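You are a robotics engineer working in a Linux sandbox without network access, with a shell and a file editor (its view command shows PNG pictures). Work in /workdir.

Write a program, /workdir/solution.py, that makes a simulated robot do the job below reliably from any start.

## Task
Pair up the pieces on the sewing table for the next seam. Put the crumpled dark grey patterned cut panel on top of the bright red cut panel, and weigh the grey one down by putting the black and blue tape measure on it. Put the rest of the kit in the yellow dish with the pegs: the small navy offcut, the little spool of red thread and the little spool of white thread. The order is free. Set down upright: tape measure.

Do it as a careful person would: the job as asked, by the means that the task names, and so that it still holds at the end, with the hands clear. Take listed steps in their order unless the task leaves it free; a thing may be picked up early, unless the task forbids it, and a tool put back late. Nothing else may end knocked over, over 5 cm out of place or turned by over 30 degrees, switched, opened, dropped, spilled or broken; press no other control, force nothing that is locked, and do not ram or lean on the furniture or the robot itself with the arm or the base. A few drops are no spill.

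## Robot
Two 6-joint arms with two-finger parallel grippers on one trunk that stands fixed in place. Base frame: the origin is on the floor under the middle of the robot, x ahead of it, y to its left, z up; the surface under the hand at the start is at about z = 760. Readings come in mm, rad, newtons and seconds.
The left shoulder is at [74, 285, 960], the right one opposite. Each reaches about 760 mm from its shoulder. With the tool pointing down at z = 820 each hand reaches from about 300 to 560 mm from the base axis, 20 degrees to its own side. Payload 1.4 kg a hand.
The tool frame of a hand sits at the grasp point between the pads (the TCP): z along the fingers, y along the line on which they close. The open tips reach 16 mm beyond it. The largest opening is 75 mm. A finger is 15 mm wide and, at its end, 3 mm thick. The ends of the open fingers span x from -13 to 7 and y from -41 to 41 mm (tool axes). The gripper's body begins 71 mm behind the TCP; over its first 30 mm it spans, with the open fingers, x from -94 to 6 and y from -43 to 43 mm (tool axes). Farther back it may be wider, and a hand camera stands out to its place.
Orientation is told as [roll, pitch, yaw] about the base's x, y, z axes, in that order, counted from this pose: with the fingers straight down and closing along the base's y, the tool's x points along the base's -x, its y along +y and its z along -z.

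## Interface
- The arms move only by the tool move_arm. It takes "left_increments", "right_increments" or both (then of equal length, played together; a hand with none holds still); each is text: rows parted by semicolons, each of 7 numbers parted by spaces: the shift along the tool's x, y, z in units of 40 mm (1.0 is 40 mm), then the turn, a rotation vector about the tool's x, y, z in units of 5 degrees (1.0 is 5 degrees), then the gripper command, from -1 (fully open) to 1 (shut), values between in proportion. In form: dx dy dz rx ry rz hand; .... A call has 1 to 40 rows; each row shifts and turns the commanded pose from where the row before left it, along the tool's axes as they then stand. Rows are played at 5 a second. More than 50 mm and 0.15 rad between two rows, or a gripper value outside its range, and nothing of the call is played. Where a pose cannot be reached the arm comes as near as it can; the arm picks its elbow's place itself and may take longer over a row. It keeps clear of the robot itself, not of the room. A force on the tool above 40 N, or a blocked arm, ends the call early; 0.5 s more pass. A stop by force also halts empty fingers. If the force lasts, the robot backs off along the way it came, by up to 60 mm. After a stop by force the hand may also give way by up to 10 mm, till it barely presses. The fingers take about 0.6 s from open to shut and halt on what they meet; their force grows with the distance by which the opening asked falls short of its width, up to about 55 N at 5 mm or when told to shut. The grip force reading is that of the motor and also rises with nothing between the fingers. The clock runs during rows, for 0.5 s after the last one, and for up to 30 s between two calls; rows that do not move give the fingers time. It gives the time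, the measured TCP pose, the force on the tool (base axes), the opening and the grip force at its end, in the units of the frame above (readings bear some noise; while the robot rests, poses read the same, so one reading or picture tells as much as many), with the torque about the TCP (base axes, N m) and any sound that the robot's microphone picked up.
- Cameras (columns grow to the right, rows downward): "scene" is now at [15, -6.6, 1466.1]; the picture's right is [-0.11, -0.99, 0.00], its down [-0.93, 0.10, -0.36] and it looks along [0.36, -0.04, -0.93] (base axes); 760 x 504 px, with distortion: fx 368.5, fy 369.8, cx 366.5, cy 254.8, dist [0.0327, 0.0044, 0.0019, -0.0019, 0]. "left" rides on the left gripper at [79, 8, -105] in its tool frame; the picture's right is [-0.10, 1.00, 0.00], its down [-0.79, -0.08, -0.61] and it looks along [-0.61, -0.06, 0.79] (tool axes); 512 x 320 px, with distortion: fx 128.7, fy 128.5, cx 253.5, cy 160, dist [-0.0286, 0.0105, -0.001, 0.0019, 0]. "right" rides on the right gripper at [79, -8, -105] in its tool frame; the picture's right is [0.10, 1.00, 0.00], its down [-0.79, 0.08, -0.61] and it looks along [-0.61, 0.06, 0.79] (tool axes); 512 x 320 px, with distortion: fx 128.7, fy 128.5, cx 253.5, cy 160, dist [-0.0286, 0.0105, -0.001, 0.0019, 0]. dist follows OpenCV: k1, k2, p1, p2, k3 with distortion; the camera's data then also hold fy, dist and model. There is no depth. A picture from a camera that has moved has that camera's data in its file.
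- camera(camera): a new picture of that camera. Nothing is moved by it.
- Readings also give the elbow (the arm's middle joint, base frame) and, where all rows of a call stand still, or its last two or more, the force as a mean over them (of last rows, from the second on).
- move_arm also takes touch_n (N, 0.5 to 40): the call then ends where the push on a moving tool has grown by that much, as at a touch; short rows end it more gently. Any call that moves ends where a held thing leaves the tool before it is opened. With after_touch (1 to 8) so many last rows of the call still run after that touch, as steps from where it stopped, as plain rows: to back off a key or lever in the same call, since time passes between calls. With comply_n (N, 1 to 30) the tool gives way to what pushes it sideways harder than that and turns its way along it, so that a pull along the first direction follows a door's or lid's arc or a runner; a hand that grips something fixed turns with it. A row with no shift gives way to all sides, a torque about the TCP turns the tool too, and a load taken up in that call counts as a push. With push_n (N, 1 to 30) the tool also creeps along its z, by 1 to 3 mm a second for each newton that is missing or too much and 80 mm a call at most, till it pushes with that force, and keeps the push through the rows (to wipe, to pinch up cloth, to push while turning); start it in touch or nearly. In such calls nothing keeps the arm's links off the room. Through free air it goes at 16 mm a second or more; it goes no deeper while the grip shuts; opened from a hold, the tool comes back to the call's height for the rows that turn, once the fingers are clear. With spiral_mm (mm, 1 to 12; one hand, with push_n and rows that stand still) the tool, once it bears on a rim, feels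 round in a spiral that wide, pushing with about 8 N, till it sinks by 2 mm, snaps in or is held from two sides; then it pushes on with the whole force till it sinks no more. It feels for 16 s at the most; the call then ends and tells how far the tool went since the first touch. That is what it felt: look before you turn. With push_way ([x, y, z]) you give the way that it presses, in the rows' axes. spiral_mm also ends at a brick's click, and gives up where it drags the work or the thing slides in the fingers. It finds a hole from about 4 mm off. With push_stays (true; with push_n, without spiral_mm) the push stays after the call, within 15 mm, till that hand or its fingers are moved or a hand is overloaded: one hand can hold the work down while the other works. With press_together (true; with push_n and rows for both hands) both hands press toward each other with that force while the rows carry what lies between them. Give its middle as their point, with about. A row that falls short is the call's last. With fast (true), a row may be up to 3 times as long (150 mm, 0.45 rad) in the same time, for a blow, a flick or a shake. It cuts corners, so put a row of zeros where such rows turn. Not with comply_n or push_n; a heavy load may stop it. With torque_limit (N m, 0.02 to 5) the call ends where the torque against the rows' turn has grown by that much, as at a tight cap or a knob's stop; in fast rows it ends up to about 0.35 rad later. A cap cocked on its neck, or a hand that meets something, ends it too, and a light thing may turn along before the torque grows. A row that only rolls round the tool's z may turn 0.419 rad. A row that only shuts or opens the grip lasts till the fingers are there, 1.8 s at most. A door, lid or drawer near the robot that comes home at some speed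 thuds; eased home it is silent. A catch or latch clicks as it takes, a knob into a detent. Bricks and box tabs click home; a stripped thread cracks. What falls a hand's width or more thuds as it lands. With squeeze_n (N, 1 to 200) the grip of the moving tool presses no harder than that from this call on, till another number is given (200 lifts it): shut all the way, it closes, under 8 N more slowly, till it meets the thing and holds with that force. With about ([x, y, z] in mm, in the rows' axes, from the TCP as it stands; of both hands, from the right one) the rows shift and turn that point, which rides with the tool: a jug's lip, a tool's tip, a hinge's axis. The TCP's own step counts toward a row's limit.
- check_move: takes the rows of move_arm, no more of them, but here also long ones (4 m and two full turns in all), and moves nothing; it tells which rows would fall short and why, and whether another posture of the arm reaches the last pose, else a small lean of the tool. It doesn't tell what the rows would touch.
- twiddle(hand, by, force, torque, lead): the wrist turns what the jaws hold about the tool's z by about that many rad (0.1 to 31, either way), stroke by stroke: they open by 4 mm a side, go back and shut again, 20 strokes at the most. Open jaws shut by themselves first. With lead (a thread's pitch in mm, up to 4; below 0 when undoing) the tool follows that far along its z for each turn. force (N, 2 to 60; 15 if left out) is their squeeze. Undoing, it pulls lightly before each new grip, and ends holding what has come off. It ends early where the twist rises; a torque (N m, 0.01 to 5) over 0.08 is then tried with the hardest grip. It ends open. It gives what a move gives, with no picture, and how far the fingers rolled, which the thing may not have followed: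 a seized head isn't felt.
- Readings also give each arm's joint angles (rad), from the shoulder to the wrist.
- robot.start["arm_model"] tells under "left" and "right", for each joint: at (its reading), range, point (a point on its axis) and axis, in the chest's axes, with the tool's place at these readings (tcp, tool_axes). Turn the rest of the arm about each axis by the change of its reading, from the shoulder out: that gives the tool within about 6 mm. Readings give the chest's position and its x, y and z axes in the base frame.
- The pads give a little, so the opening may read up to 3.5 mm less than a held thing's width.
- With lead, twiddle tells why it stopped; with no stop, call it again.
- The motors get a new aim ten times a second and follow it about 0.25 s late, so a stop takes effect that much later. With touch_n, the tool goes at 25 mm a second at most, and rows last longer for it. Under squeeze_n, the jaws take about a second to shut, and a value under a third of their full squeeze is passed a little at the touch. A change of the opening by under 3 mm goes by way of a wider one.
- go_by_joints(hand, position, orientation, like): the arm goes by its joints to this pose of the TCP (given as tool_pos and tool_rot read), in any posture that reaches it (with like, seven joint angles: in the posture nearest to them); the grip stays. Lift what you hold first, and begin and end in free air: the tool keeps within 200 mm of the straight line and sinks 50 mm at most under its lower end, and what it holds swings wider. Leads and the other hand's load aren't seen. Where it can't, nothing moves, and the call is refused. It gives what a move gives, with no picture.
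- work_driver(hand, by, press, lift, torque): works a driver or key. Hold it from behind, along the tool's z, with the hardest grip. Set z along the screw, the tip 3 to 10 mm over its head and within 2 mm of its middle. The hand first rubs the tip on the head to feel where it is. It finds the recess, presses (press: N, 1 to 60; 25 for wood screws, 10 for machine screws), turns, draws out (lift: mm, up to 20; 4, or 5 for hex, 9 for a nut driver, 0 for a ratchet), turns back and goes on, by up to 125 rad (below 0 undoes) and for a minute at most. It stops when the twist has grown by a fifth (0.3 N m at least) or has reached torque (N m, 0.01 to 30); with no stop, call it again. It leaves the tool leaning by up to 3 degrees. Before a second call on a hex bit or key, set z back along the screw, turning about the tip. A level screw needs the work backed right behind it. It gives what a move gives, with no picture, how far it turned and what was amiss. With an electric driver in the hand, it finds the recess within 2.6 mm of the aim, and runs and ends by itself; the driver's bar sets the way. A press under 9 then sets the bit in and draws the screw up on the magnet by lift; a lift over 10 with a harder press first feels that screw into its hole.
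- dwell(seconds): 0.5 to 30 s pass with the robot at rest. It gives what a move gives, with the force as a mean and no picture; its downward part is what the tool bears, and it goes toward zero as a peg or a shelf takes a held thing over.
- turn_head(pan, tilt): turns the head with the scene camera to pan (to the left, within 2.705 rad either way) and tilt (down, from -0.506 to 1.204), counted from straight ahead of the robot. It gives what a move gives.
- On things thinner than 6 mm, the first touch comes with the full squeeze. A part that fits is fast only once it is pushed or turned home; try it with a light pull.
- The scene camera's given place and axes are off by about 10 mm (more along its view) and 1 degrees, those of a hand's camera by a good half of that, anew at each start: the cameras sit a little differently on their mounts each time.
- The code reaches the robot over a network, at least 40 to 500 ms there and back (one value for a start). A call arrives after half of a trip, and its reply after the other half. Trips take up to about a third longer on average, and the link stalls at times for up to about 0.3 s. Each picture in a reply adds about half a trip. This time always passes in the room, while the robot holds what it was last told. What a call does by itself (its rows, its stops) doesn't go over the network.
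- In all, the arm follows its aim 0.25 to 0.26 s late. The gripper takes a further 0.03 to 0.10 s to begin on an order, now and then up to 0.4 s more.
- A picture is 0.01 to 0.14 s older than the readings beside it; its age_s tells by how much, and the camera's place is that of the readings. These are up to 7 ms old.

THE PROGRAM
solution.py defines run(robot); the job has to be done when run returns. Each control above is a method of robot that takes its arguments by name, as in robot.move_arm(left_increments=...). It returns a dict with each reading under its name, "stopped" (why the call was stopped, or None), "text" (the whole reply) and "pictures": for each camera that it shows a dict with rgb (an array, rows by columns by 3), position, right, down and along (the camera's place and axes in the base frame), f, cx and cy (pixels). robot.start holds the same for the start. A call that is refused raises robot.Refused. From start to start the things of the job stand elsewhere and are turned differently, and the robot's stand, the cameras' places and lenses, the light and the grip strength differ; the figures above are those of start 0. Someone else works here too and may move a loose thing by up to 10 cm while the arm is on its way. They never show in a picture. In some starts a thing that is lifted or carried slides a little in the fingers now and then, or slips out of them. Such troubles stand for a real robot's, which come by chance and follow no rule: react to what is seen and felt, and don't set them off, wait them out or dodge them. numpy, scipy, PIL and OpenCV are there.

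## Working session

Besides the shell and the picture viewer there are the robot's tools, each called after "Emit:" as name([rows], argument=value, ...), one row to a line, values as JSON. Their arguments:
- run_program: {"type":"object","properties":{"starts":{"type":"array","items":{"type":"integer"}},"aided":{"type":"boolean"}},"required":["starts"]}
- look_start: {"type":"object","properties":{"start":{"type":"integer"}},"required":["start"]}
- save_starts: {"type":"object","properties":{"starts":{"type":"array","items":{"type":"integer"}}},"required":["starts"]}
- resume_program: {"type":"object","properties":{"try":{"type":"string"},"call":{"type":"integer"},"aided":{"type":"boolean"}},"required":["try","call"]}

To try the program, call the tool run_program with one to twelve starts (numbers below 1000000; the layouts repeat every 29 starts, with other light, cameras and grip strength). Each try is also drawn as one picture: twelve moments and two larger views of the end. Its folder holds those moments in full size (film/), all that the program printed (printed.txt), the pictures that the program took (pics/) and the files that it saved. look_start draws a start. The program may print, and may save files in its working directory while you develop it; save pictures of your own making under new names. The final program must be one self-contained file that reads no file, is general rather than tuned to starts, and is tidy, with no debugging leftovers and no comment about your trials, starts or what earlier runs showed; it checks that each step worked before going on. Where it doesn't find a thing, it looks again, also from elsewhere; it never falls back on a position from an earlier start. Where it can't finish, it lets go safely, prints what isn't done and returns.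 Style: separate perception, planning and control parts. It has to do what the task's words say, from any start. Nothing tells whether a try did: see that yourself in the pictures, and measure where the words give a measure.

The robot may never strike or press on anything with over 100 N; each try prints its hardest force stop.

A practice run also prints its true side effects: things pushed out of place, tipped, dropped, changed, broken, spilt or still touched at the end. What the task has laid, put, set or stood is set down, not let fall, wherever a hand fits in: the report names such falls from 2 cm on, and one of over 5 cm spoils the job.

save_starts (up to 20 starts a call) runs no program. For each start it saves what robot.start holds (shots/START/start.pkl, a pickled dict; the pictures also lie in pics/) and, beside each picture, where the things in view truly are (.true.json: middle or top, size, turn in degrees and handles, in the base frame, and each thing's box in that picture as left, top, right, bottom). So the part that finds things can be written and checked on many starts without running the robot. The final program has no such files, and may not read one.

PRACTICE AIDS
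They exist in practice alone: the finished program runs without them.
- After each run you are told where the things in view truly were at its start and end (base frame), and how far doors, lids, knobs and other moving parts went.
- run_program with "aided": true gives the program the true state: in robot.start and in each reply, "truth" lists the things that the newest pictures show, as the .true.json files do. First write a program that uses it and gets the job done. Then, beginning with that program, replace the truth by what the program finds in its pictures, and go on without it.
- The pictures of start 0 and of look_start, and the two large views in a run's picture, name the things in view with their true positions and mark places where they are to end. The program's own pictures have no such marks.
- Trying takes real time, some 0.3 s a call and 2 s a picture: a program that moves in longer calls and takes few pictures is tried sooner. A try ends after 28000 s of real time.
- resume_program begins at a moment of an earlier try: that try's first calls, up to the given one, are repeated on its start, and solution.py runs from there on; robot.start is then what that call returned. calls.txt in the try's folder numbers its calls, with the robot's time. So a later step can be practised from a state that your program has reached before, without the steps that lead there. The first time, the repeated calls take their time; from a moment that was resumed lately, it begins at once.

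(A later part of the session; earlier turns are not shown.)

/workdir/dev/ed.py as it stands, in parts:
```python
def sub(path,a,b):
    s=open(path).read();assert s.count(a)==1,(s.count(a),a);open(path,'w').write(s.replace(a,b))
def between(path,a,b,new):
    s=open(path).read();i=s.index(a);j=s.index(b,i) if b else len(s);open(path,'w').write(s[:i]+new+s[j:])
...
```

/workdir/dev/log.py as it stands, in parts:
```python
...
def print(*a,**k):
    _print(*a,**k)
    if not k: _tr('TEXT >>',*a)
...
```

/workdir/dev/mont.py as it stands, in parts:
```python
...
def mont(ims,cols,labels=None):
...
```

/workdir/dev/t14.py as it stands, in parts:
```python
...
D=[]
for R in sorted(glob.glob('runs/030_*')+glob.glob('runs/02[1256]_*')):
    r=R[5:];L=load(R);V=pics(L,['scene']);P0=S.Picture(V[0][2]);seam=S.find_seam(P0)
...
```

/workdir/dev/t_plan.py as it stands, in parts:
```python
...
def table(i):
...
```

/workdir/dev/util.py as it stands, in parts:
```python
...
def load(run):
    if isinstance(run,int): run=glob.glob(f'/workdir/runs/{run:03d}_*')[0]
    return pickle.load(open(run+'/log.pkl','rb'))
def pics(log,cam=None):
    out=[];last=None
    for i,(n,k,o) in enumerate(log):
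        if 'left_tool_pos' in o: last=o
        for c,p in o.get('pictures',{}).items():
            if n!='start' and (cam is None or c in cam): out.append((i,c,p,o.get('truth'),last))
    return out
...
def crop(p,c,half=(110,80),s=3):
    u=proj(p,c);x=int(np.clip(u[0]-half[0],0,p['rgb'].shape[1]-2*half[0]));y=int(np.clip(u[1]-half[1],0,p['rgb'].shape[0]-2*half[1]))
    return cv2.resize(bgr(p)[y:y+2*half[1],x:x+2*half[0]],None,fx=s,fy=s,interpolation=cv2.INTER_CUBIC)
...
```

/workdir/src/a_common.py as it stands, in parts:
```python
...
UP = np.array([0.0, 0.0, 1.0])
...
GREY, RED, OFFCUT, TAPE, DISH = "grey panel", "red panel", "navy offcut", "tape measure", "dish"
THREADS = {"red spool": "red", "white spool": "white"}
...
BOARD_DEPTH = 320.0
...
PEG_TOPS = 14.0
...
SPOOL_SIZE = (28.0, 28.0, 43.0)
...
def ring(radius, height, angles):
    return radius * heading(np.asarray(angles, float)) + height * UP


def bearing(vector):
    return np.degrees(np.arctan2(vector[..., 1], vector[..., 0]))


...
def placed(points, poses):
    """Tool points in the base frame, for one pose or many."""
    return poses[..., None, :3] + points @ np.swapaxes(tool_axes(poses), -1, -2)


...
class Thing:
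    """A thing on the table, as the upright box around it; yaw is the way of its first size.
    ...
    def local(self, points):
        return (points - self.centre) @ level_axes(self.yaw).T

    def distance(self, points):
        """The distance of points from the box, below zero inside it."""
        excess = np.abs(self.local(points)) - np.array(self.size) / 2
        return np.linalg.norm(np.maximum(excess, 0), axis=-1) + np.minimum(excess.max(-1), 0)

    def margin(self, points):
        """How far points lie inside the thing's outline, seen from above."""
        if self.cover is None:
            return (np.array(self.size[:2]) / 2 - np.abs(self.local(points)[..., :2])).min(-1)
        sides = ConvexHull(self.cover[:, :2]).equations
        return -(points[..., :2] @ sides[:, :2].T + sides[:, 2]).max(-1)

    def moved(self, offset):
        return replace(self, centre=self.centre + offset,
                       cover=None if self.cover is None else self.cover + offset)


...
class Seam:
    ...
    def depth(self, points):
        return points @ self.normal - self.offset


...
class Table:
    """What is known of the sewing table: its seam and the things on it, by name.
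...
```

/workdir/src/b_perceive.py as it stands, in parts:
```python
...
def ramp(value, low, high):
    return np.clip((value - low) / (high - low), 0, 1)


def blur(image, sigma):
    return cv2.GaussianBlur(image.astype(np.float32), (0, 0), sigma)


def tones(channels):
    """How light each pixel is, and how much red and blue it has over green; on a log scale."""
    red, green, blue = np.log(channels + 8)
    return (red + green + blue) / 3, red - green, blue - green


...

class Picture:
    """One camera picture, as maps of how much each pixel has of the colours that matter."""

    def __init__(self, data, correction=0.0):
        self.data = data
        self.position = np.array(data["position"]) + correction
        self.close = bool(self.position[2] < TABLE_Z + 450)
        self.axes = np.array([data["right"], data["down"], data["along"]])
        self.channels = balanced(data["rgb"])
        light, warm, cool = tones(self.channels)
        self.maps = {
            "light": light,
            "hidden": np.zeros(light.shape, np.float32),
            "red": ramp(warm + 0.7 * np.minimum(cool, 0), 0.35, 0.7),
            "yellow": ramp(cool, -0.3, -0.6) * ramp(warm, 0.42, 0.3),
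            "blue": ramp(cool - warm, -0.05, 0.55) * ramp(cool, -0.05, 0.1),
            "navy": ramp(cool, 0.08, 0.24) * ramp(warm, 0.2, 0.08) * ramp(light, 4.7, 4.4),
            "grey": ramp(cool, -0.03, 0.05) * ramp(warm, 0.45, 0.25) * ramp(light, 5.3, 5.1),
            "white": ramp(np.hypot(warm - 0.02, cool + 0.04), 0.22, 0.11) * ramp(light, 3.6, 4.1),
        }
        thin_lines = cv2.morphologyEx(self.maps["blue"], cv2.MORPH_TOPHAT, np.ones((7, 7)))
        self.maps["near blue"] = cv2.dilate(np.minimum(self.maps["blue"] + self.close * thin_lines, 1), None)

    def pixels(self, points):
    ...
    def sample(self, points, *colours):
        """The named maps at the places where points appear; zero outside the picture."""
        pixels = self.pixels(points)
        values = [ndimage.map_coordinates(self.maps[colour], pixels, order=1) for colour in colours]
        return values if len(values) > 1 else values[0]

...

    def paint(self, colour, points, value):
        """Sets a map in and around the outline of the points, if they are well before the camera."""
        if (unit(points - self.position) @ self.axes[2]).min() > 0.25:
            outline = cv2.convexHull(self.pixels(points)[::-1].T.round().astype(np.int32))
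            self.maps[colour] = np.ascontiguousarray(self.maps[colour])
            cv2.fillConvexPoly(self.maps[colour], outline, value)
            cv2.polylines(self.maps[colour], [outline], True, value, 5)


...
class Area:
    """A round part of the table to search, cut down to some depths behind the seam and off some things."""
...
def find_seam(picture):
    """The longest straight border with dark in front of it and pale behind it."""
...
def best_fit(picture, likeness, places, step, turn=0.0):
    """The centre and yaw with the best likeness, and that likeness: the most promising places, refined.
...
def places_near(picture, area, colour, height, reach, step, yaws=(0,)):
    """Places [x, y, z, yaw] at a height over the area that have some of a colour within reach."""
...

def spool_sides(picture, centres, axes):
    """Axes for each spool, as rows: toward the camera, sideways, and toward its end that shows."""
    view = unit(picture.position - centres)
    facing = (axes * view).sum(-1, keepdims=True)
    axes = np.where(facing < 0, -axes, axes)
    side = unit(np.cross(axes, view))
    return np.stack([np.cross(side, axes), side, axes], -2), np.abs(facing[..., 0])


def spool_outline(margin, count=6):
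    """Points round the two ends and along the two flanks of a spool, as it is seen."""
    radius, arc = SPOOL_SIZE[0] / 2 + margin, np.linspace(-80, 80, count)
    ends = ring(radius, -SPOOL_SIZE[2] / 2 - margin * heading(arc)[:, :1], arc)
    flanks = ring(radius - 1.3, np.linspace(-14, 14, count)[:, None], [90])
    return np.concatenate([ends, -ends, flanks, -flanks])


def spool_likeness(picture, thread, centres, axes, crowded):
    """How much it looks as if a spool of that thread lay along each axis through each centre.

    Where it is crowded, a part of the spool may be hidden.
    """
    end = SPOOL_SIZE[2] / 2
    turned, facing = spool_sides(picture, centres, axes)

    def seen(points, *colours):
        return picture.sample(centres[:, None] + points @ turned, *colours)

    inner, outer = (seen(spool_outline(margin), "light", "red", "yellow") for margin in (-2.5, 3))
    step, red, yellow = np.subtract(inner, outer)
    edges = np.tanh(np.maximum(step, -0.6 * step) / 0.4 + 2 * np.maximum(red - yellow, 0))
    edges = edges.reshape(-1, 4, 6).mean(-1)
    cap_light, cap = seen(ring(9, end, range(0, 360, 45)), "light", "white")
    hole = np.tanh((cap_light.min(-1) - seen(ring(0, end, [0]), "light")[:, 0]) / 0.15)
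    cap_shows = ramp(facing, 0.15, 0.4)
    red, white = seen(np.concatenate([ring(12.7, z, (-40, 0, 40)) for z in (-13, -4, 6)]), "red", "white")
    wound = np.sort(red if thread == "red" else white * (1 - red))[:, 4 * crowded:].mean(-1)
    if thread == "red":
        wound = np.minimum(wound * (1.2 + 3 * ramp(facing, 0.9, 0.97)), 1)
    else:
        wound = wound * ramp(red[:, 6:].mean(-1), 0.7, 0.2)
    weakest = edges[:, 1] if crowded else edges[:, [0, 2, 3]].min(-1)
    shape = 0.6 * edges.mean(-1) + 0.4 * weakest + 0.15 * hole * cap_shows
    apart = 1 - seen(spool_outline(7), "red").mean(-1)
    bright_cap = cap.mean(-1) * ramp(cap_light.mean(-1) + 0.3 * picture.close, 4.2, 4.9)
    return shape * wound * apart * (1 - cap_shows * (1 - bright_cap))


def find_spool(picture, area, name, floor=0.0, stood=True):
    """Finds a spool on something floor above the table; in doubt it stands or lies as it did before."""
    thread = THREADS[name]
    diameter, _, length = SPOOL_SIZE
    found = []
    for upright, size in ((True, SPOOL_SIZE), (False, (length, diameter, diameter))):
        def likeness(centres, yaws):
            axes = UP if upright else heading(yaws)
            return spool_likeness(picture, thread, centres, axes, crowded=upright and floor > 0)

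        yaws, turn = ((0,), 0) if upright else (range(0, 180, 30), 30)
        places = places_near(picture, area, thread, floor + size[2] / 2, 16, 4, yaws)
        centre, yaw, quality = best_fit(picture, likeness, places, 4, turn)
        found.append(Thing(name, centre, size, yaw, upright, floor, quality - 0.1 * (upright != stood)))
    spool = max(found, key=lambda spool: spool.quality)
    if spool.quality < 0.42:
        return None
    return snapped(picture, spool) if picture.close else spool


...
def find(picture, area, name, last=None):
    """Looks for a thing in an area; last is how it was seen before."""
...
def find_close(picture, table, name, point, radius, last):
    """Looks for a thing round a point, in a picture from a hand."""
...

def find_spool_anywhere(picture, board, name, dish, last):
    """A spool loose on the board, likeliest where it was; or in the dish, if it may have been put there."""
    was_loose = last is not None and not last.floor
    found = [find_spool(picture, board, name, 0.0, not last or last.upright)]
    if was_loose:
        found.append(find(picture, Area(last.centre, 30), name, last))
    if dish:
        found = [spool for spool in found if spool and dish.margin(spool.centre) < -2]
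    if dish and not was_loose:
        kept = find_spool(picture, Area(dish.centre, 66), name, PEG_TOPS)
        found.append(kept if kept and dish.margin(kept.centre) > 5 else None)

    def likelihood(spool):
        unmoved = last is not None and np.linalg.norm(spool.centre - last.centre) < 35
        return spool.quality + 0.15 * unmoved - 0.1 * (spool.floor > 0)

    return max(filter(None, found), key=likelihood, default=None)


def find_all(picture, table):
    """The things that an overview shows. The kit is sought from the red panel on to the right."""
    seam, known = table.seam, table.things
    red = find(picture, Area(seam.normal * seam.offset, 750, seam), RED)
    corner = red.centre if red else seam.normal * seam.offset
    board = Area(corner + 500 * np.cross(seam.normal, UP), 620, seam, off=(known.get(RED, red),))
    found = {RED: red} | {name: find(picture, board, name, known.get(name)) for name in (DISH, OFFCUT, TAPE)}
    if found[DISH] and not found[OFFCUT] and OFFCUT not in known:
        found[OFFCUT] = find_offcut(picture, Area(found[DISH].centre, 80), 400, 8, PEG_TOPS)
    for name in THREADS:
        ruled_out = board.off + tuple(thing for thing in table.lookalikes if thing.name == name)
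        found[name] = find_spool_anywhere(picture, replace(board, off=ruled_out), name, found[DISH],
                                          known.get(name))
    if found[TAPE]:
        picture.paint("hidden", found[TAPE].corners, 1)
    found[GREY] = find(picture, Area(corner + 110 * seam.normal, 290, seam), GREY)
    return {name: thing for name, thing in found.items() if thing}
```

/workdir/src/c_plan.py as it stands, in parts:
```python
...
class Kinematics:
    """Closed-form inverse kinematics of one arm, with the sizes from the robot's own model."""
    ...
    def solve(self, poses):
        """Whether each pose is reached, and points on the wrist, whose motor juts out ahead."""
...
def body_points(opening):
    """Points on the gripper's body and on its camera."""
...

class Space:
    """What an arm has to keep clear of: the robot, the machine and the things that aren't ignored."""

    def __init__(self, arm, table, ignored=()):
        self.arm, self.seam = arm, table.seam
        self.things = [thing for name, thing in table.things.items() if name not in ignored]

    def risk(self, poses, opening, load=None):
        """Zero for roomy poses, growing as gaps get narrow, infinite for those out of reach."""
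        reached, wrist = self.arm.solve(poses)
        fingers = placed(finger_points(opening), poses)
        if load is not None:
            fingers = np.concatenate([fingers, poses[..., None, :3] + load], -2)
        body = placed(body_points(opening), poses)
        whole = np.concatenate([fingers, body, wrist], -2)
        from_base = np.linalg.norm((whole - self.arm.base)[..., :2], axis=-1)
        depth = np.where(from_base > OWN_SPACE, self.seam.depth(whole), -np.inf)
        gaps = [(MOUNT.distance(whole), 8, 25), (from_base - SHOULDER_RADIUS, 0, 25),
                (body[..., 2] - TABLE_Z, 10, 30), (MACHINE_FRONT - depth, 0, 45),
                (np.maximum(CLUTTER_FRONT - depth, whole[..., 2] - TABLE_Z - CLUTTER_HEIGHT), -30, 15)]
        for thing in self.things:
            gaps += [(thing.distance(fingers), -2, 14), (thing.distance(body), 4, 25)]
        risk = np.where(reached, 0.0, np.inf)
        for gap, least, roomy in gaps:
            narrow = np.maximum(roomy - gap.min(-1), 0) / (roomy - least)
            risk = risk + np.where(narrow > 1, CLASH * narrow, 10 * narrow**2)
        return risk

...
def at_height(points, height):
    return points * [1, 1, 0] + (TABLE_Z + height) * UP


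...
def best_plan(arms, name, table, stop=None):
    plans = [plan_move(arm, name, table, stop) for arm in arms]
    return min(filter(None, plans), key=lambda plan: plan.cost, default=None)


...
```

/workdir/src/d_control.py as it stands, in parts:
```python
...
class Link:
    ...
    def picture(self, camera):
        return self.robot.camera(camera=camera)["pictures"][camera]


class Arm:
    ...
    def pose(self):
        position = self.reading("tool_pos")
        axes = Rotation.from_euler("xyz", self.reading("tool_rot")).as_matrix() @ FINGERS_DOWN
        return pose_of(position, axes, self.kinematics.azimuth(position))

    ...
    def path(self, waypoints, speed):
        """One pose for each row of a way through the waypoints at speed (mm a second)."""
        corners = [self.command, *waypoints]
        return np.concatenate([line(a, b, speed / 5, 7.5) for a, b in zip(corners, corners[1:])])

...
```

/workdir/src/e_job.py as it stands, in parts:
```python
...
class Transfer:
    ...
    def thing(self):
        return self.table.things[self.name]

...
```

View /workdir/view/a.png

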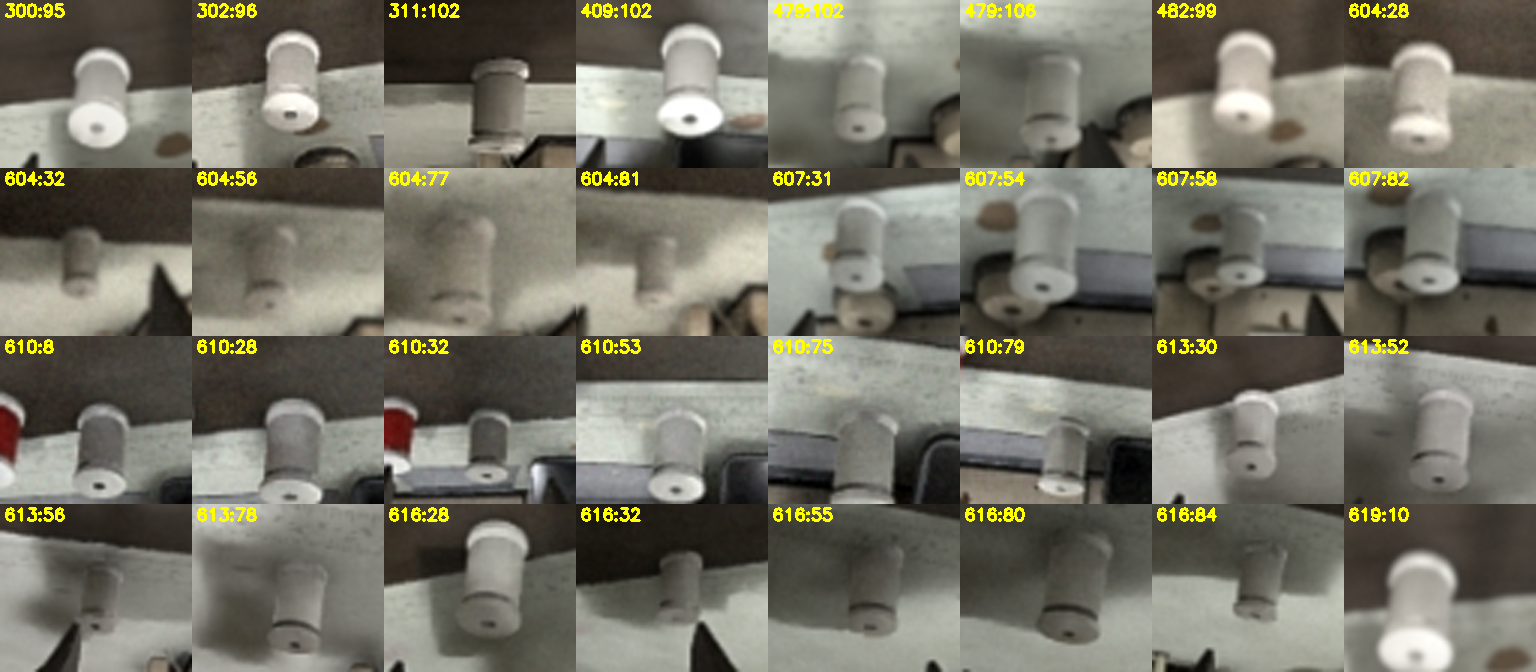

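```bash
cd /workdir && cat > dev/t15.py <<'E'
# experiment: edge-direction likeness for white spools
from dev.t2 import *
from multiprocessing import Pool
from dev.S import *
D=pickle.load(open('view/white.pkl','rb'))
def prep(P,eps=0.012,sg=0.8,ch=2.0):
    light,warm,cool=tones(P.channels);t=0;e=0
    for m in (light,ch*blur(warm+cool,0.8)):
        gy,gx=np.gradient(m);g=gy+1j*gx;t=t+g*g;e=e+abs(g)**2
    t=t/(e+eps**2)
    P.maps['c2']=blur(t.real,sg);P.maps['s2']=blur(t.imag,sg)
def terms(P,centres,axes=UP):
    turned,facing=spool_sides(P,centres,axes);end=21.5
    at=lambda pts:centres[:,None]+pts@turned
    a=at(spool_outline(0));b=at(spool_outline(1))
    u=P.pixels(a);u=(u[0]+1j*u[1]).reshape(-1,4,6);t=np.gradient(u,axis=2);n2=-(t/np.maximum(abs(t),1e-6))**2
    c,s=P.sample(a,'c2','s2');e=(c.reshape(-1,4,6)*n2.real+s.reshape(-1,4,6)*n2.imag).mean(-1)
    cap=P.sample(at(ring(8,end,range(0,360,45))),'light');h=P.sample(at(ring(0,end,[0])),'light')[:,0]
    return e,np.sort(cap)[:,1]-h,facing
def like(P,c):
    e,h,f=terms(P,c)
    return 0.7*e.mean(-1)+0.3*np.sort(e)[:,:2].mean(-1)+0.3*np.tanh(h/0.08)
def one(d):
    P=Picture(d['p'],d['corr']);prep(P);g=np.random.default_rng(1);seam=d['seam']
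    c0=d['x']-50*seam.normal
    area=Area(c0,135 if P.close else 500,seam,(-25,85),(Thing('o',d['other'],SPOOL_SIZE),))
    old=find_spool(P,area,'white spool')
    pl=places_near(P,area,'white',21.5,16,4 if P.close else 2)
    near=np.linalg.norm((pl[:,:3]-d['x'])[:,:2],axis=1)<28
    L=lambda c,y:like(P,c)
    t=best_fit(P,L,pl[near],4);f=best_fit(P,L,pl[np.linalg.norm((pl[:,:3]-d['x'])[:,:2],axis=1)>38],4)
    return d['id'],d['c'][0],seam.depth(d['x']),old and (np.linalg.norm((old.centre-d['x'])[:2]),old.quality,old.upright),t[2],f[2],t[0]-d['x'],terms(P,t[0][None])
if __name__=='__main__':
    cv2.setNumThreads(1)
    A=Pool(2).map(one,[d for d in D if d['seam'].depth(d['x'])>-20])
    for k in 'rs':
        B=[a for a in A if a[1]==k]
        print(k,len(B),'old ok',sum(bool(a[3]) and a[3][0]<22 and a[3][2] for a in B),'old wrong',sum(bool(a[3]) and not(a[3][0]<22 and a[3][2]) for a in B),'new ok',sum(a[4]>a[5] for a in B))
        print(' true',sorted(int(100*a[4]) for a in B));print(' false',sorted(int(100*a[5]) for a in B))
        for a in B:
            if a[4]<a[5]+.12: print(a[0],'d%.0f t%.2f f%.2f'%(a[2],a[4],a[5]),a[6],(100*a[7][0]).round(),(100*a[7][1]).round(),(100*a[7][2]).round())
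E
time OMP_NUM_THREADS=1 python -m dev.t15
```

```text
r 78 old ok 50 old wrong 14 new ok 71
 true [28, 43, 44, 46, 49, 50, 52, 55, 56, 56, 57, 58, 58, 58, 59, 59, 61, 62, 62, 63, 63, 64, 64, 64, 64, 64, 67, 67, 68, 68, 68, 71, 71, 72, 74, 74, 75, 75, 78, 78, 78, 79, 79, 82, 82, 83, 85, 86, 86, 87, 87, 87, 88, 89, 90, 91, 92, 92, 93, 94, 95, 95, 97, 97, 97, 99, 99, 99, 99, 99, 99, 100, 100, 102, 104, 106, 107, 113]
 false [13, 20, 23, 23, 25, 28, 28, 28, 31, 32, 32, 32, 33, 33, 33, 33, 34, 35, 35, 35, 35, 35, 36, 36, 36, 36, 36, 37, 37, 37, 37, 37, 37, 37, 38, 38, 38, 38, 38, 39, 39, 39, 40, 40, 40, 40, 41, 42, 42, 43, 43, 44, 44, 45, 46, 46, 47, 48, 49, 49, 49, 50, 50, 52, 53, 55, 55, 56, 60, 61, 62, 65, 69, 70, 75, 83, 94, 98]
026:479:108 d57 t0.46 f0.39 [  5.6 -11.6  -4.9] [[ 42.  40. -32.  45.]] [26.] [46.]
030:604:81 d67 t0.29 f0.26 [-24.2 -17.2   6.9] [[ 15.  20. -43.  57.]] [13.] [39.]
030:607:84 d35 t0.43 f0.52 [-13.4 -22.4  -0.6] [[ 75.  11. -23.  29.]] [15.] [45.]
030:610:55 d42 t0.64 f0.94 [19.4  1.8  4.3] [[17. 43. 55. 41.]] [17.] [42.]
030:610:75 d63 t0.53 f0.65 [12.3  2.2 -4.8] [[27. 26. 31. 55.]] [8.] [41.]
030:610:79 d63 t0.65 f0.98 [26.7  4.8 -3.8] [[46. 38. 30. 41.]] [19.] [37.]
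030:613:54 d18 t0.79 f0.71 [3.7 0.1 1.2] [[18. 79. 56. 63.]] [52.] [55.]
030:619:29 d-14 t0.76 f0.76 [ 21.9 -13.    5.9] [[70. 69. 26. 49.]] [14.] [59.]
030:619:31 d-14 t0.64 f0.70 [ 18.4 -22.1  -3.8] [[32. 42. 38. 40.]] [14.] [54.]
030:619:49 d22 t0.57 f0.62 [ 10.4 -16.7  -2.5] [[38. 39. 41.  4.]] [20.] [54.]
030:619:53 d22 t0.62 f0.61 [ 27.5 -16.4  -1.6] [[24. 43. 17. 77.]] [13.] [44.]
s 28 old ok 11 old wrong 17 new ok 25
 true [16, 65, 70, 70, 71, 73, 73, 74, 76, 77, 77, 79, 80, 84, 84, 84, 88, 88, 89, 89, 90, 91, 92, 92, 93, 94, 94, 95]
 false [56, 58, 59, 59, 60, 60, 62, 63, 63, 64, 64, 64, 64, 65, 65, 66, 68, 69, 69, 71, 72, 72, 72, 73, 73, 73, 75, 86]
022:409:6 d-19 t0.16 f0.86 [ -0.7 -13.2   0.5] [[  1.  16.  12. -26.]] [6.] [76.]
030:604:60 d39 t0.66 f0.65 [-12.4   7.4   0.5] [[28. 50. 33. 62.]] [11.] [69.]
030:604:83 d67 t0.74 f0.65 [-13.6   7.8   0.5] [[35. 64. 53. 67.]] [8.] [68.]
030:610:6 d6 t0.76 f0.74 [-12.4   2.6   0.5] [[76. 62. 26. 42.]] [39.] [79.]
030:610:34 d7 t0.72 f0.75 [-11.6   2.6   0.5] [[74. 65. 29. 24.]] [36.] [79.]
030:610:57 d42 t0.70 f0.74 [-12.4   2.6   0.5] [[43. 68. 21. 43.]] [37.] [77.]
030:610:81 d63 t0.78 f0.72 [-12.4   3.    0.5] [[34. 79. 36. 65.]] [30.] [76.]
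030:619:55 d22 t0.70 f0.61 [  5.3 -19.5   0.5] [[36. 80. 20. 57.]] [14.] [66.]
030:624:61 d49 t0.85 f0.73 [-5.1 30.5  0.5] [[46. 69. 42. 80.]] [21.] [76.]
real	0m48.367s
user	1m30.173s
sys	0m1.461s
```

```bash
cd /workdir && cat > dev/t16.py <<'E'
from dev.t15 import *
def feats(P,c,axes=UP):
    turned,facing=spool_sides(P,c,axes);at=lambda pts:c[:,None]+pts@turned
    e,h,f=terms(P,c,axes)
    body=np.concatenate([ring(12.7, z, (-40, 0, 40)) for z in (-13, -4, 6)])
    red,white,l,pk=P.sample(at(body),'red','white','light','pink')
    cl,cw,cp=P.sample(at(ring(9,21.5,range(0,360,45))),'light','white','pink')
    ol,op=P.sample(at(spool_outline(5)),'light','pink')
    return np.column_stack([e,h,(white*(1-red)).mean(-1),cw.mean(-1),l.reshape(-1,3,3).std(1).mean(-1),cl.std(-1),cl.mean(-1)-l.mean(-1),pk.mean(-1)-np.median(op,-1),pk.mean(-1)-cp.mean(-1),pk.mean(-1),spool_likeness(P,'white',c,axes,False)])
def one(d):
    P=Picture(d['p'],d['corr']);prep(P);seam=d['seam'];l,w,c=tones(P.channels);P.maps['pink']=blur(w+c,.8)
    area=Area(d['x']-50*seam.normal,135 if P.close else 600,seam,(-40,85))
    pl=places_near(P,area,'white',21.5,16,4)
    def L(c,y):
        F=feats(P,c);e=F[:,:4]
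        return (0.7*e.mean(-1)+0.3*np.sort(e)[:,:2].mean(-1)+0.3*np.tanh(F[:,4]/0.08))*ramp(F[:,5],0,.7)
    out=[]
    for k in range(3):
        t=best_fit(P,L,pl,4);pl=pl[np.linalg.norm((pl[:,:3]-t[0])[:,:2],axis=1)>24]
        out.append((d['id'],d['c'][0],k,t[0],t[0]-d['x'],t[2],feats(P,t[0][None])[0]))
    return out
if __name__=='__main__':
    cv2.setNumThreads(1);DD={d['id']:d for d in D}
    A=sum(Pool(2).map(one,[d for d in D if d['seam'].depth(d['x'])>-20]),[]);pickle.dump(A,open('view/wf.pkl','wb'))
    ims=[];lab=[]
    for k in 'rs':
        B=[a for a in A if a[1]==k];ok=lambda a:np.linalg.norm(a[4][:2])<35
        T=[a for a in B if ok(a) and a[2]==0];F=sorted([a for a in B if not ok(a)],key=lambda a:-a[5])
        print(k,len(B)//3,len(T),sorted(int(100*a[5]) for a in T)[:20],[int(100*a[5]) for a in F[:16]])
        print('  e0 e1 e2 e3 hole wound cap bodystd capstd cap-body pink-out pinkb-c pink old')
        for n,X in(('T',T),('F',F[:40])):
            for q in (10,50,90): print(n,q,(100*np.percentile([a[6] for a in X],q,0)).round().astype(int))
        for a in F[:16]: ims.append(crop(DD[a[0]]['p'],a[3],(32,28),3));lab.append('%s %.2f'%(a[0][4:],a[5]))
    cv2.imwrite('view/a.png',mont(ims,8,lab))
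E
time OMP_NUM_THREADS=1 python -m dev.t16
```

```text
r 78 76 [26, 46, 49, 50, 50, 55, 56, 57, 58, 58, 58, 59, 59, 61, 62, 62, 62, 63, 63, 64] [70, 58, 55, 55, 54, 53, 53, 52, 51, 51, 50, 50, 49, 48, 47, 46]
  e0 e1 e2 e3 hole wound cap bodystd capstd cap-body pink-out pinkb-c pink old
T 10 [ 27  32   6  33  12  99 100   2   4  -4   0  -3  -7  31]
T 50 [ 54  69  46  54  22 100 100   4   9  20   2  -1  -5  54]
T 90 [ 87  87  70  74  44 100 100   9  15  44   4   1  -2  83]
F 10 [  5   2 -10 -10   9  70  18   2   8 -99  -3  -5  -8   0]
F 50 [ 29  29  23  25  15  99  78  10  23 -21  -1   0  -6  11]
F 90 [ 46  59  54  63  23 100 100  32  46  23   3   2   0  34]
s 28 22 [65, 70, 73, 76, 77, 79, 80, 84, 84, 84, 88, 88, 89, 89, 90, 91, 92, 92, 93, 94] [86, 81, 80, 76, 75, 75, 73, 73, 73, 72, 72, 72, 71, 70, 69, 69]
  e0 e1 e2 e3 hole wound cap bodystd capstd cap-body pink-out pinkb-c pink old
T 10 [ 33  58  33  42  12 100 100   2   3  18   2  -2  -4  37]
T 50 [ 53  74  60  59  18 100 100   4   4  29   2  -1  -3  61]
T 90 [ 81  80  86  72  29 100 100   6   5  39   3   0  -3  86]
F 10 [30 21 27 22 12 89 84  4  6 -8 -1 -1 -6 12]
F 50 [45 40 42 33 30 99 95 22  9  9  0 -1 -5 46]
F 90 [ 59  49  79  78  76 100 100  30  14  21   1   2   7  61]
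real	0m49.904s
user	1m30.139s
sys	0m1.433s
```

View /workdir/view/a.png

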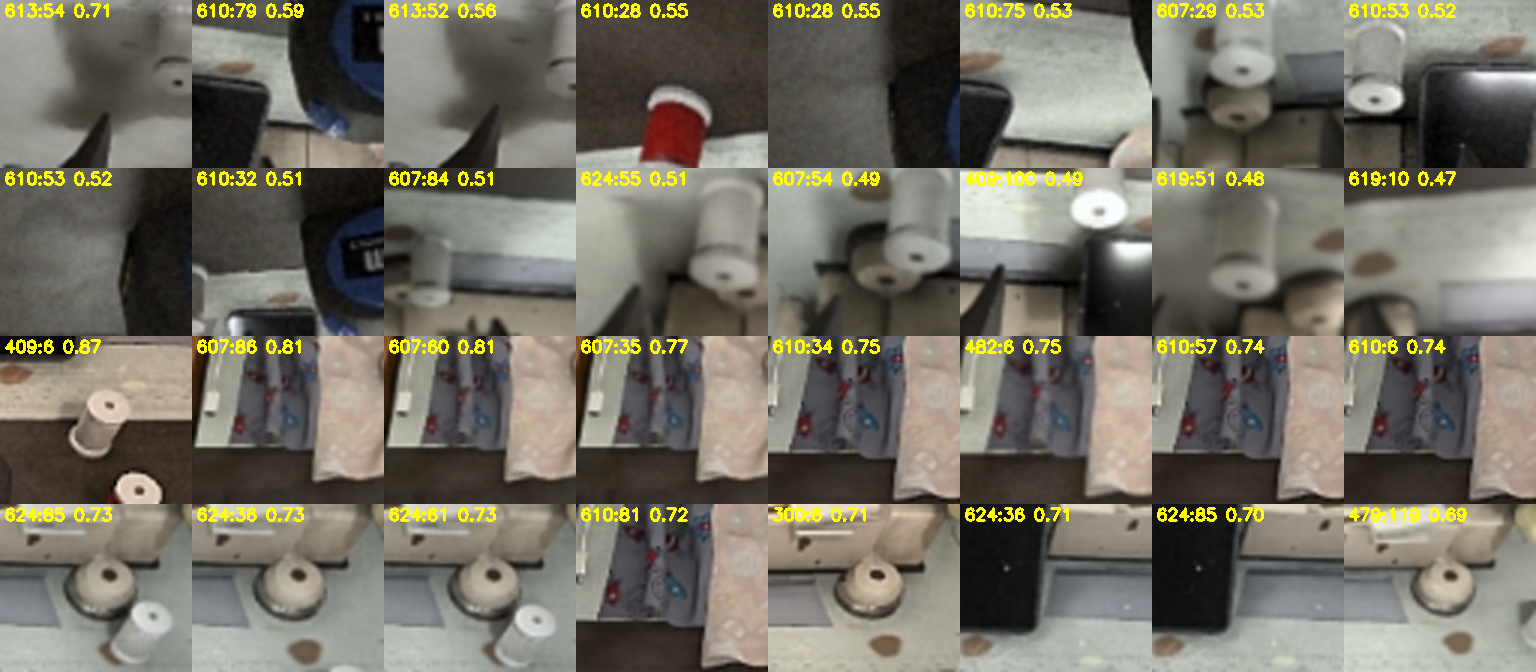

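```bash
cd /workdir && cat > /tmp/a.py <<'E'
import pickle,numpy as np
from dev.S import ramp
A=pickle.load(open('view/wf.pkl','rb'));ok=lambda a:np.linalg.norm(a[4][:2])<35 or (a[0].endswith('409:6') and a[2]==0)
for name,f in dict(a=lambda q,F:q*ramp(F[7],.35,.08)*ramp(F[9],-.5,0),b=lambda q,F:q-max(F[7]-.06,0)-max(F[8]-.1,0)+.5*min(F[9],.1),
  c=lambda q,F:(.7*q+.4*F[13])*ramp(F[7],.35,.08)*ramp(F[9],-.5,0),d=lambda q,F:(.7*q+.4*F[13])*ramp(F[7]+F[8],.6,.2)*ramp(F[9],-.5,0),e=lambda q,F:q*ramp(F[7]+F[8],.6,.2)).items():
  for k in 'rs':
    B=[a for a in A if a[1]==k]
    print(name,k,sorted(int(100*f(a[5],a[6])) for a in B if ok(a) and (a[2]==0 or k=='s' and a[6][7]<.1 and a[5]>.62))[:14],sorted((int(100*f(a[5],a[6])) for a in B if not ok(a)),reverse=True)[:10])
E
python -c "exec(open('/tmp/a.py').read())"
```

```text
a r [0, 26, 28, 29, 46, 49, 50, 51, 53, 54, 55, 56, 57, 58] [54, 54, 51, 51, 47, 46, 45, 44, 44, 42]
a s [65, 70, 70, 71, 73, 73, 74, 76, 77, 77, 79, 80, 84, 84] [81, 80, 76, 75, 75, 73, 73, 72, 64, 63]
b r [-44, 26, 39, 50, 51, 54, 56, 57, 58, 58, 58, 60, 60, 60] [53, 53, 52, 46, 44, 44, 42, 42, 41, 39]
b s [70, 75, 75, 76, 78, 78, 79, 81, 82, 82, 84, 85, 89, 89] [82, 81, 77, 77, 75, 74, 74, 72, 65, 64]
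c r [0, 21, 26, 30, 43, 47, 48, 49, 50, 50, 51, 51, 51, 52] [51, 51, 47, 46, 40, 39, 38, 37, 37, 36]
c s [59, 63, 64, 66, 68, 71, 72, 72, 75, 75, 76, 77, 78, 79] [62, 61, 59, 58, 57, 57, 56, 55, 52, 47]
d r [0, 21, 26, 30, 43, 47, 48, 49, 50, 51, 51, 52, 53, 53] [47, 46, 40, 39, 38, 37, 37, 37, 36, 33]
d s [59, 63, 64, 66, 68, 71, 72, 72, 75, 75, 76, 77, 78, 79] [62, 61, 61, 59, 59, 58, 58, 57, 57, 56]
e r [16, 26, 46, 49, 50, 50, 55, 55, 56, 57, 58, 59, 59, 61] [62, 51, 47, 46, 46, 46, 45, 44, 41, 40]
e s [65, 70, 70, 71, 73, 73, 74, 76, 77, 77, 79, 80, 84, 84] [81, 80, 76, 75, 75, 73, 73, 72, 70, 69]
```

```bash
cd /workdir && cp -r src old/src_030 && cat > /tmp/e.py <<'E'
import sys;sys.path.insert(0,'/workdir')
from dev.ed import *
sub(B,'''class Picture:
''','''def edge_ways(*maps):
    """How edges run at each pixel, however faint they are: complex numbers with twice the edge's angle."""
    slopes = np.array([down + 1j * right for down, right in map(np.gradient, maps)])
    ways = -(slopes**2).sum(0) / ((np.abs(slopes)**2).sum(0) + 0.012**2)
    return blur(ways.real, 0.8) + 1j * blur(ways.imag, 0.8)


class Picture:
''')
sub(B,'''            "light": light,
''','''            "light": light,
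            "edge ways": edge_ways(light, 2 * blur(warm + cool, 0.8)),
''')
sub(B,'''    def paint(self''','''    def agreement(self, curves):
        """How well edges follow each curve of points, from -1 to 1."""
        down, right = np.gradient(self.pixels(curves), axis=-1)
        return (self.sample(curves, "edge ways") * np.exp(-2j * np.arctan2(right, down))).real.mean(-1)

    def paint(self''')
sub(B,'''def spool_likeness(picture, thread, centres, axes, crowded):
    """How much it looks as if a spool of that thread lay along each axis through each centre.

    Where it is crowded, a part of the spool may be hidden.
    """''','''def faint_spool_shape(picture, centres, turned):
    """The signs of a spool that need little contrast: the run of its outline, and the hole in its cap.

    Also gives how even its thread and cap look.
    """
    def light(points):
        return picture.sample(centres[:, None] + points @ turned, "light")

    edges = np.sort(picture.agreement((centres[:, None] + spool_outline(0) @ turned).reshape(-1, 4, 6, 3)))
    cap, thread = light(SPOOL_CAP * [0.9, 0.9, 1]), light(SPOOL_THREAD)
    hole = np.tanh((np.sort(cap)[:, 1] - light(SPOOL_HOLE)[:, 0]) / 0.08)
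    even = ramp(thread.reshape(-1, 3, 3).std(1).mean(-1) + cap.std(-1), 0.6, 0.2)
    return 0.7 * edges.mean(-1) + 0.3 * edges[:, :2].mean(-1) + 0.3 * hole, even


def spool_likeness(picture, thread, centres, axes, crowded, faint=0.0):
    """How much it looks as if a spool of that thread lay along each axis through each centre.

    Where it is crowded, a part of the spool may be hidden; where it is faint, it is as pale as the table.
    """''')
sub(B,'''    end = SPOOL_SIZE[2] / 2
    turned, facing = spool_sides''','''    turned, facing = spool_sides''')
sub(B,'seen(ring(9, end, range(0, 360, 45)), "light"','seen(SPOOL_CAP, "light"')
sub(B,'seen(ring(0, end, [0]), "light")','seen(SPOOL_HOLE, "light")')
sub(B,'seen(np.concatenate([ring(12.7, z, (-40, 0, 40)) for z in (-13, -4, 6)]), "red"','seen(SPOOL_THREAD, "red"')
sub(B,'''def spool_sides(''','''# Points on a spool, in the axes that spool_sides gives.
SPOOL_HOLE = ring(0, SPOOL_SIZE[2] / 2, [0])
SPOOL_CAP = ring(9, SPOOL_SIZE[2] / 2, range(0, 360, 45))
SPOOL_THREAD = np.concatenate([ring(12.7, z, (-40, 0, 40)) for z in (-13, -4, 6)])


def spool_sides(''')
sub(B,'''    apart = 1 - seen(spool''','''    if np.any(faint):
        faint_shape, even = faint_spool_shape(picture, centres, turned)
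        shape += faint * ((0.85 * faint_shape + 0.3 * shape) * even - shape)
    apart = 1 - seen(spool''')
sub(B,'''            return spool_likeness(picture, thread, centres, axes, crowded=upright and floor > 0)''',
'''            faint = ramp(area.seam.depth(centres), -30, 0) if area.seam and thread == "white" else 0.0
            return spool_likeness(picture, thread, centres, axes, upright and floor > 0, faint)''')
sub(B,'''    diameter, _, length = SPOOL_SIZE
''','''    diameter, _, length = SPOOL_SIZE
    area = replace(area, depths=(-BOARD_DEPTH, 90))
''')
between(B,'def find_spool_anywhere','    def likelihood(spool)','''def find_spool_anywhere(picture, board, name, dish, last):
    """A spool loose on the table, likeliest where it was; or in the dish, if it may have got there."""
    was_kept = last is not None and (last.floor > 0 or dish is not None and dish.margin(last.centre) > 0)
    found = [find_spool(picture, board, name, 0.0, not last or last.upright)]
    if last and not was_kept:
        found.append(find(picture, Area(last.centre, 30, board.seam), name, last))
    if dish:
        found = [spool for spool in found if spool and dish.margin(spool.centre) < -2]
    if dish and (was_kept or not last):
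        kept = find_spool(picture, Area(dish.centre, 66, off=board.off), name, PEG_TOPS)
        if kept and dish.margin(kept.centre) > 5 and (was_kept or kept.quality > 0.7):
            found.append(kept)

''')
sub(B,'''        ruled_out = board.off + tuple(thing for thing in table.lookalikes if thing.name == name)
        found[name] = find_spool_anywhere(picture, replace(board, off=ruled_out), name, found[DISH],
                                          known.get(name))''','''        lookalikes = [thing for thing in table.lookalikes if thing.name == name]
        area = replace(board, off=(*board.off, *lookalikes, *map(found.get, THREADS)))
        found[name] = find_spool_anywhere(picture, area, name, found[DISH], known.get(name))''')
E
python /tmp/e.py; cat dev/ed.py; grep -n "def likelihood" -B4 -A3 src/b_perceive.py
cat > dev/t17.py <<'E'
# white spool dataset through the real code
from dev.t2 import *
from multiprocessing import Pool
from dev.S import *
D=pickle.load(open('view/white.pkl','rb'))
def one(d):
    P=Picture(d['p'],d['corr']);T=Table(d['seam'],{RED:d['red']})
    if P.close: f=find_close(P,T,'white spool',d['x']-50*T.seam.normal,135,None)
    else: f=find_all(P,T).get('white spool')
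    a=Area(d['x']-50*T.seam.normal,135 if P.close else 450,T.seam,off=(d['red'],Thing('x',f.centre if f else d['x'],(60,60,40)),Thing('x',d['other'],(50,50,40))))
    g=find_spool(P,a,'white spool')
    return d['id'],P.close,T.seam.depth(d['x']),f,f and np.linalg.norm((f.centre-d['x'])[:2]),g and (int(100*g.quality),int(T.seam.depth(g.centre)),'UL'[not g.upright],d['id'][4:])
if __name__=='__main__':
    cv2.setNumThreads(1);A=Pool(2).map(one,D)
    for close in (1,0):
      for pale in (1,0):
        B=[a for a in A if a[1]==close and (a[2]>-20)==pale];ok=lambda a:a[3] and a[4]<42 and a[3].upright
        print('hand' if close else 'head','pale' if pale else 'board',len(B),'ok',sum(map(bool,map(ok,B))),'miss',[a[0] for a in B if not a[3]],'bad',['%s %.0f q%.2f%s'%(a[0],a[4],a[3].quality,'UL'[not a[3].upright]) for a in B if a[3] and not ok(a)])
        print('  q',sorted(int(100*a[3].quality) for a in B if ok(a))[:14],'err %.1f'%np.median([a[4] for a in B if ok(a)]),'false',sum(bool(a[5]) for a in B),sorted((a[5] for a in B if a[5]),reverse=True)[:8])
E
time OMP_NUM_THREADS=1 python -m dev.t17
```

```text
def sub(path,a,b):
    s=open(path).read();assert s.count(a)==1,(s.count(a),a);open(path,'w').write(s.replace(a,b))
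def between(path,a,b,new):
    s=open(path).read();i=s.index(a);j=s.index(b,i) if b else len(s);open(path,'w').write(s[:i]+new+s[j:])
A,B,C,D,E=['/workdir/src/'+n+'.py' for n in('a_common','b_perceive','c_plan','d_control','e_job')]
567-        kept = find_spool(picture, Area(dish.centre, 66, off=board.off), name, PEG_TOPS)
568-        if kept and dish.margin(kept.centre) > 5 and (was_kept or kept.quality > 0.7):
569-            found.append(kept)
570-
571:    def likelihood(spool):
572-        unmoved = last is not None and np.linalg.norm(spool.centre - last.centre) < 35
573-        return spool.quality + 0.15 * unmoved - 0.1 * (spool.floor > 0)
574-
hand pale 78 ok 76 miss ['030:604:81'] bad ['030:607:84 135 q0.59L']
  q [47, 51, 52, 55, 56, 56, 56, 57, 57, 58, 59, 60, 61, 63] err 8.7 false 45 [(69, 25, 'L', '409:100'), (66, 43, 'U', '610:55'), (60, 76, 'L', '610:10'), (60, -59, 'L', '311:102'), (58, 72, 'L', '610:8'), (56, 43, 'L', '624:32'), (55, -64, 'L', '607:80'), (52, 84, 'L', '610:28')]
hand board 89 ok 81 miss ['021:291:97', '021:291:103', '021:291:109', '021:291:115', '021:291:121', '021:291:127', '021:291:133', '021:291:139'] bad []
  q [63, 76, 76, 84, 85, 86, 86, 89, 90, 90, 90, 90, 91, 92] err 4.9 false 18 [(61, -319, 'U', '307:102'), (61, -322, 'U', '481:121'), (59, 8, 'L', '415:123'), (56, -39, 'L', '428:102'), (55, 27, 'L', '291:103'), (55, -296, 'U', '452:121'), (53, 2, 'U', '298:99'), (51, 34, 'L', '291:101')]
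head pale 28 ok 28 miss [] bad []
  q [65, 70, 72, 73, 75, 77, 78, 79, 79, 82, 82, 83, 85, 85] err 17.5 false 28 [(67, 80, 'U', '300:6'), (63, 83, 'U', '302:6'), (61, 82, 'U', '624:61'), (61, 81, 'U', '613:34'), (61, 80, 'U', '613:82'), (60, 84, 'U', '479:119'), (60, 82, 'U', '624:36'), (60, 81, 'U', '613:58')]
head board 36 ok 36 miss [] bad []
  q [72, 72, 72, 96, 96, 98, 99, 102, 106, 106, 107, 107, 108, 109] err 16.7 false 36 [(68, 78, 'U', '427:6'), (65, 77, 'U', '427:6'), (64, 81, 'U', '423:6'), (62, 81, 'U', '423:6'), (62, 81, 'U', '415:6'), (61, 85, 'U', '296:6'), (60, 85, 'U', '481:6'), (60, 84, 'U', '514:6')]
real	7m29.512s
user	13m33.237s
sys	0m22.671s
```

```bash
cd /workdir && cat > /tmp/e.py <<'E'
import sys;sys.path.insert(0,'/workdir')
from dev.ed import *
sub(B,'depths=(-BOARD_DEPTH, 90))','depths=(-BOARD_DEPTH, 70))')
sub(B,'''            return spool_likeness(picture, thread, centres, axes, upright and floor > 0, faint)''',
'''            doubt = (upright != stood) * (0.1 + 0.15 * faint)
            return spool_likeness(picture, thread, centres, axes, upright and floor > 0, faint) - doubt''')
sub(B,'floor, quality - 0.1 * (upright != stood)))','floor, quality))')
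sub(C,'''class Space:
''','''def tension_knobs(seam, red):
    """The room in which the machine's knobs stand out, well to the right of the red panel."""
    centre = red.centre + 530 * np.cross(seam.normal, UP) + (170 - seam.depth(red.centre)) * seam.normal
    return Thing("tension knobs", at_height(centre, 200), (200.0, 400.0, 270.0), bearing(seam.normal))


class Space:
''')
sub(C,'''if name not in ignored]
''','''if name not in ignored]
        self.knobs = [tension_knobs(table.seam, table.things[RED])] if RED in table.things else []
''')
sub(C,'''        for thing in self.things:
''','''        gaps += [(knobs.distance(whole), 0, 20) for knobs in self.knobs]
        for thing in self.things:
''')
E
python /tmp/e.py; cat > /tmp/a.py <<'E'
# how near did the hands come to the knob box in the logged runs?
from dev.t2 import *
out=[]
for R in sorted(glob.glob('runs/02[1256]_*')+glob.glob('runs/017*')):
    L=load(R);V=pics(L,['scene']);P=S.Picture(V[0][2]);seam=S.find_seam(P);red=S.find(P,S.Area(seam.normal*seam.offset,750,seam),S.RED);kn=S.tension_knobs(seam,red);best=(999,)
    k=[kn.local(np.array(x['centre'])).round() for x in V[0][3] if x['name']=='right needle tension knob']
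    for h in S.SIDE:
        K=S.Kinematics(L[0][2],h)
        for i,(n,_,o) in enumerate(L):
            if h+'_tool_pos' in o:
                p=pose(o,h);w=np.concatenate([K.solve(p)[1],S.placed(S.body_points(60),p)]);best=min(best,(int(kn.distance(w).min()),h[0],i))
    out.append((best,R[14:],k and k[0].astype(int).tolist()))
print(sorted(out))
E
OMP_NUM_THREADS=1 python -c "exec(open('/tmp/a.py').read())"
```

```text
[((-7, 'r', 77), '135', []), ((-4, 'r', 81), '290', []), ((0, 'r', 88), '315', []), ((12, 'r', 80), '413', []), ((14, 'r', 105), '482', []), ((15, 'r', 53), '298', []), ((15, 'r', 104), '134', []), ((15, 'r', 115), '479', []), ((16, 'r', 78), '422', []), ((18, 'r', 101), '300', []), ((19, 'r', 79), '144', []), ((19, 'r', 100), '302', []), ((19, 'r', 101), '127', []), ((21, 'r', 82), '136', []), ((21, 'r', 84), '142', []), ((22, 'r', 102), '131', []), ((23, 'r', 98), '143', []), ((25, 'r', 104), '475', []), ((25, 'r', 105), '296', []), ((26, 'r', 78), '425', []), ((29, 'r', 103), '419', []), ((31, 'r', 78), '292', []), ((31, 'r', 82), '291', []), ((33, 'r', 105), '296', []), ((34, 'r', 84), '428', []), ((34, 'r', 105), '409', []), ((34, 'r', 127), '415', []), ((35, 'r', 76), '139', []), ((36, 'r', 78), '304', []), ((36, 'r', 81), '291', []), ((46, 'l', 70), '452', []), ((46, 'r', 82), '294', []), ((47, 'l', 94), '427', []), ((48, 'l', 77), '427', []), ((49, 'l', 79), '311', []), ((49, 'l', 87), '427', []), ((50, 'l', 94), '456', []), ((53, 'l', 53), '307', []), ((53, 'r', 80), '484', []), ((54, 'r', 82), '411', []), ((55, 'l', 94), '485', []), ((56, 'r', 78), '140', []), ((59, 'l', 55), '423', []), ((64, 'l', 71), '481', []), ((77, 'l', 71), '423', []), ((82, 'l', 123), '514', [])]
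```

```bash
cd /workdir && cat dev/t3.py; cat > dev/t18.py <<'E'
# plans from the first surveys, with and without the knobs
from dev.t2 import *
from multiprocessing import Pool
def one(R):
    L=load(R);V=pics(L,['scene']);P=S.Picture(V[0][2]);T=S.Table(S.find_seam(P),{});t0=time.time();T.things=S.find_all(P,T);dt=time.time()-t0;K=[S.Kinematics(L[0][2],h) for h in S.SIDE];out=[]
    sp=tru(V[0][3],'thread spool');f=S.tension_knobs
    for n,x in zip(S.THREADS,sp):
        if n not in T.things: out.append(n+' MISSING');continue
        e=np.linalg.norm(T.things[n].centre-x['centre'])
        if e>42 or T.things[n].quality<.7 or not T.things[n].upright: out.append('%s e%.0f q%.2f'%(n,e,T.things[n].quality))
    for n in (S.TAPE,*S.THREADS):
        if n not in T.things: continue
        if n==S.TAPE: T.things[S.GREY]=T.things[S.GREY].moved(T.things[S.RED].centre-T.things[S.GREY].centre)
        S.tension_knobs=f;a=S.best_plan(K,n,T);S.tension_knobs=lambda *x:f(*x).moved(S.UP*1000);b=S.best_plan(K,n,T);S.tension_knobs=f
        if not a or a.cost>b.cost+2: out.append('%s %s / %s'%(n,a and (a.grasp[3:].round(),round(a.cost)),b and (b.grasp[3:].round(),round(b.cost))))
        if n==S.TAPE: T.things[n]=T.things[n].moved(T.things[S.RED].centre-T.things[n].centre)
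    return R[14:],len(T.things),round(dt),out
if __name__=='__main__':
    cv2.setNumThreads(1)
    RR={int(R[14:])%29:R for R in sorted(glob.glob('runs/017*')+glob.glob('runs/02[1256]_*'))}
    A=Pool(2).map(one,sorted({*RR.values(),*glob.glob('runs/*start135'),*glob.glob('runs/021_start290'),*glob.glob('runs/021_start315')}),1)
    print(len(RR),[a[2] for a in A])
    for a in A:
        if a[3] or a[1]!=7: print(a)
E
time OMP_NUM_THREADS=1 python -m dev.t18
```

```text
# replay all head-camera surveys of logged runs; print only disagreements with truth
from dev.t2 import *
from dataclasses import replace
from multiprocessing import Pool
def one(r):
    L=load(r);T=None;out=[];n=0;t0=time.time();sp=None;last={}
    for i,c,p,t,o in pics(L,['scene']):
        P=S.Picture(p);T=T or S.Table(S.find_seam(P),{})
        if len(tru(t,'thread spool'))==2:
            for k,x in zip(S.THREADS,tru(t,'thread spool')):
                if x['centre'][2]>786: T.things.pop(k,0)
        F=S.find_all(P,T);n+=1
        for k,nm in ((S.TAPE,'tape measure'),(S.DISH,'peg dish'),(S.GREY,'grey cut panel'),(S.RED,'red cut panel'),(S.OFFCUT,'navy offcut')):
            if tru(t,nm): last[k]=tru(t,nm)[0]
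        if len(tru(t,'thread spool'))==2: last.update(zip(S.THREADS,tru(t,'thread spool')))
        off=F[S.DISH].centre-last[S.DISH]['centre'] if S.DISH in F else 0
        for k,x in last.items():
            if k not in F:
                if k!=S.OFFCUT or x['centre'][2]<768: out.append('%d no %s'%(i,k[:7]))
            else:
                e=(F[k].centre-x['centre']-off)[:2]
                if np.linalg.norm(e)>(40 if k in(S.RED,S.GREY) else 18) or F[k].upright!=(x.get('tilt',0)<45): out.append('%d %s %s q%.2f %s'%(i,k[:7],e.round(),F[k].quality,'U' if F[k].upright else 'L'))
        if S.RED in T.things: F.pop(S.RED,0)
        T.things.update(F)
    return '%s n=%d %.0fs: '%(r[5:],n,(time.time()-t0)/n)+'; '.join(out[:14])
if __name__=='__main__':
    cv2.setNumThreads(1)
    for l in Pool(2).imap(one,sorted(glob.glob('runs/'+sys.argv[1]))): print(l)
29 [8, 7, 8, 6, 7, 8, 9, 5, 6, 6, 7, 7, 8, 5, 8, 6, 8, 7, 5, 9, 5, 6, 8, 5, 5, 5, 8, 6, 8, 9]
('142', 7, 6, ['red spool e22 q0.46'])
('302', 7, 7, ['red spool e9 q0.55'])
('479', 7, 5, ['red spool e11 q0.68'])
('514', 7, 9, ['white spool None / None'])
real	3m57.875s
user	7m32.840s
sys	0m11.550s
```

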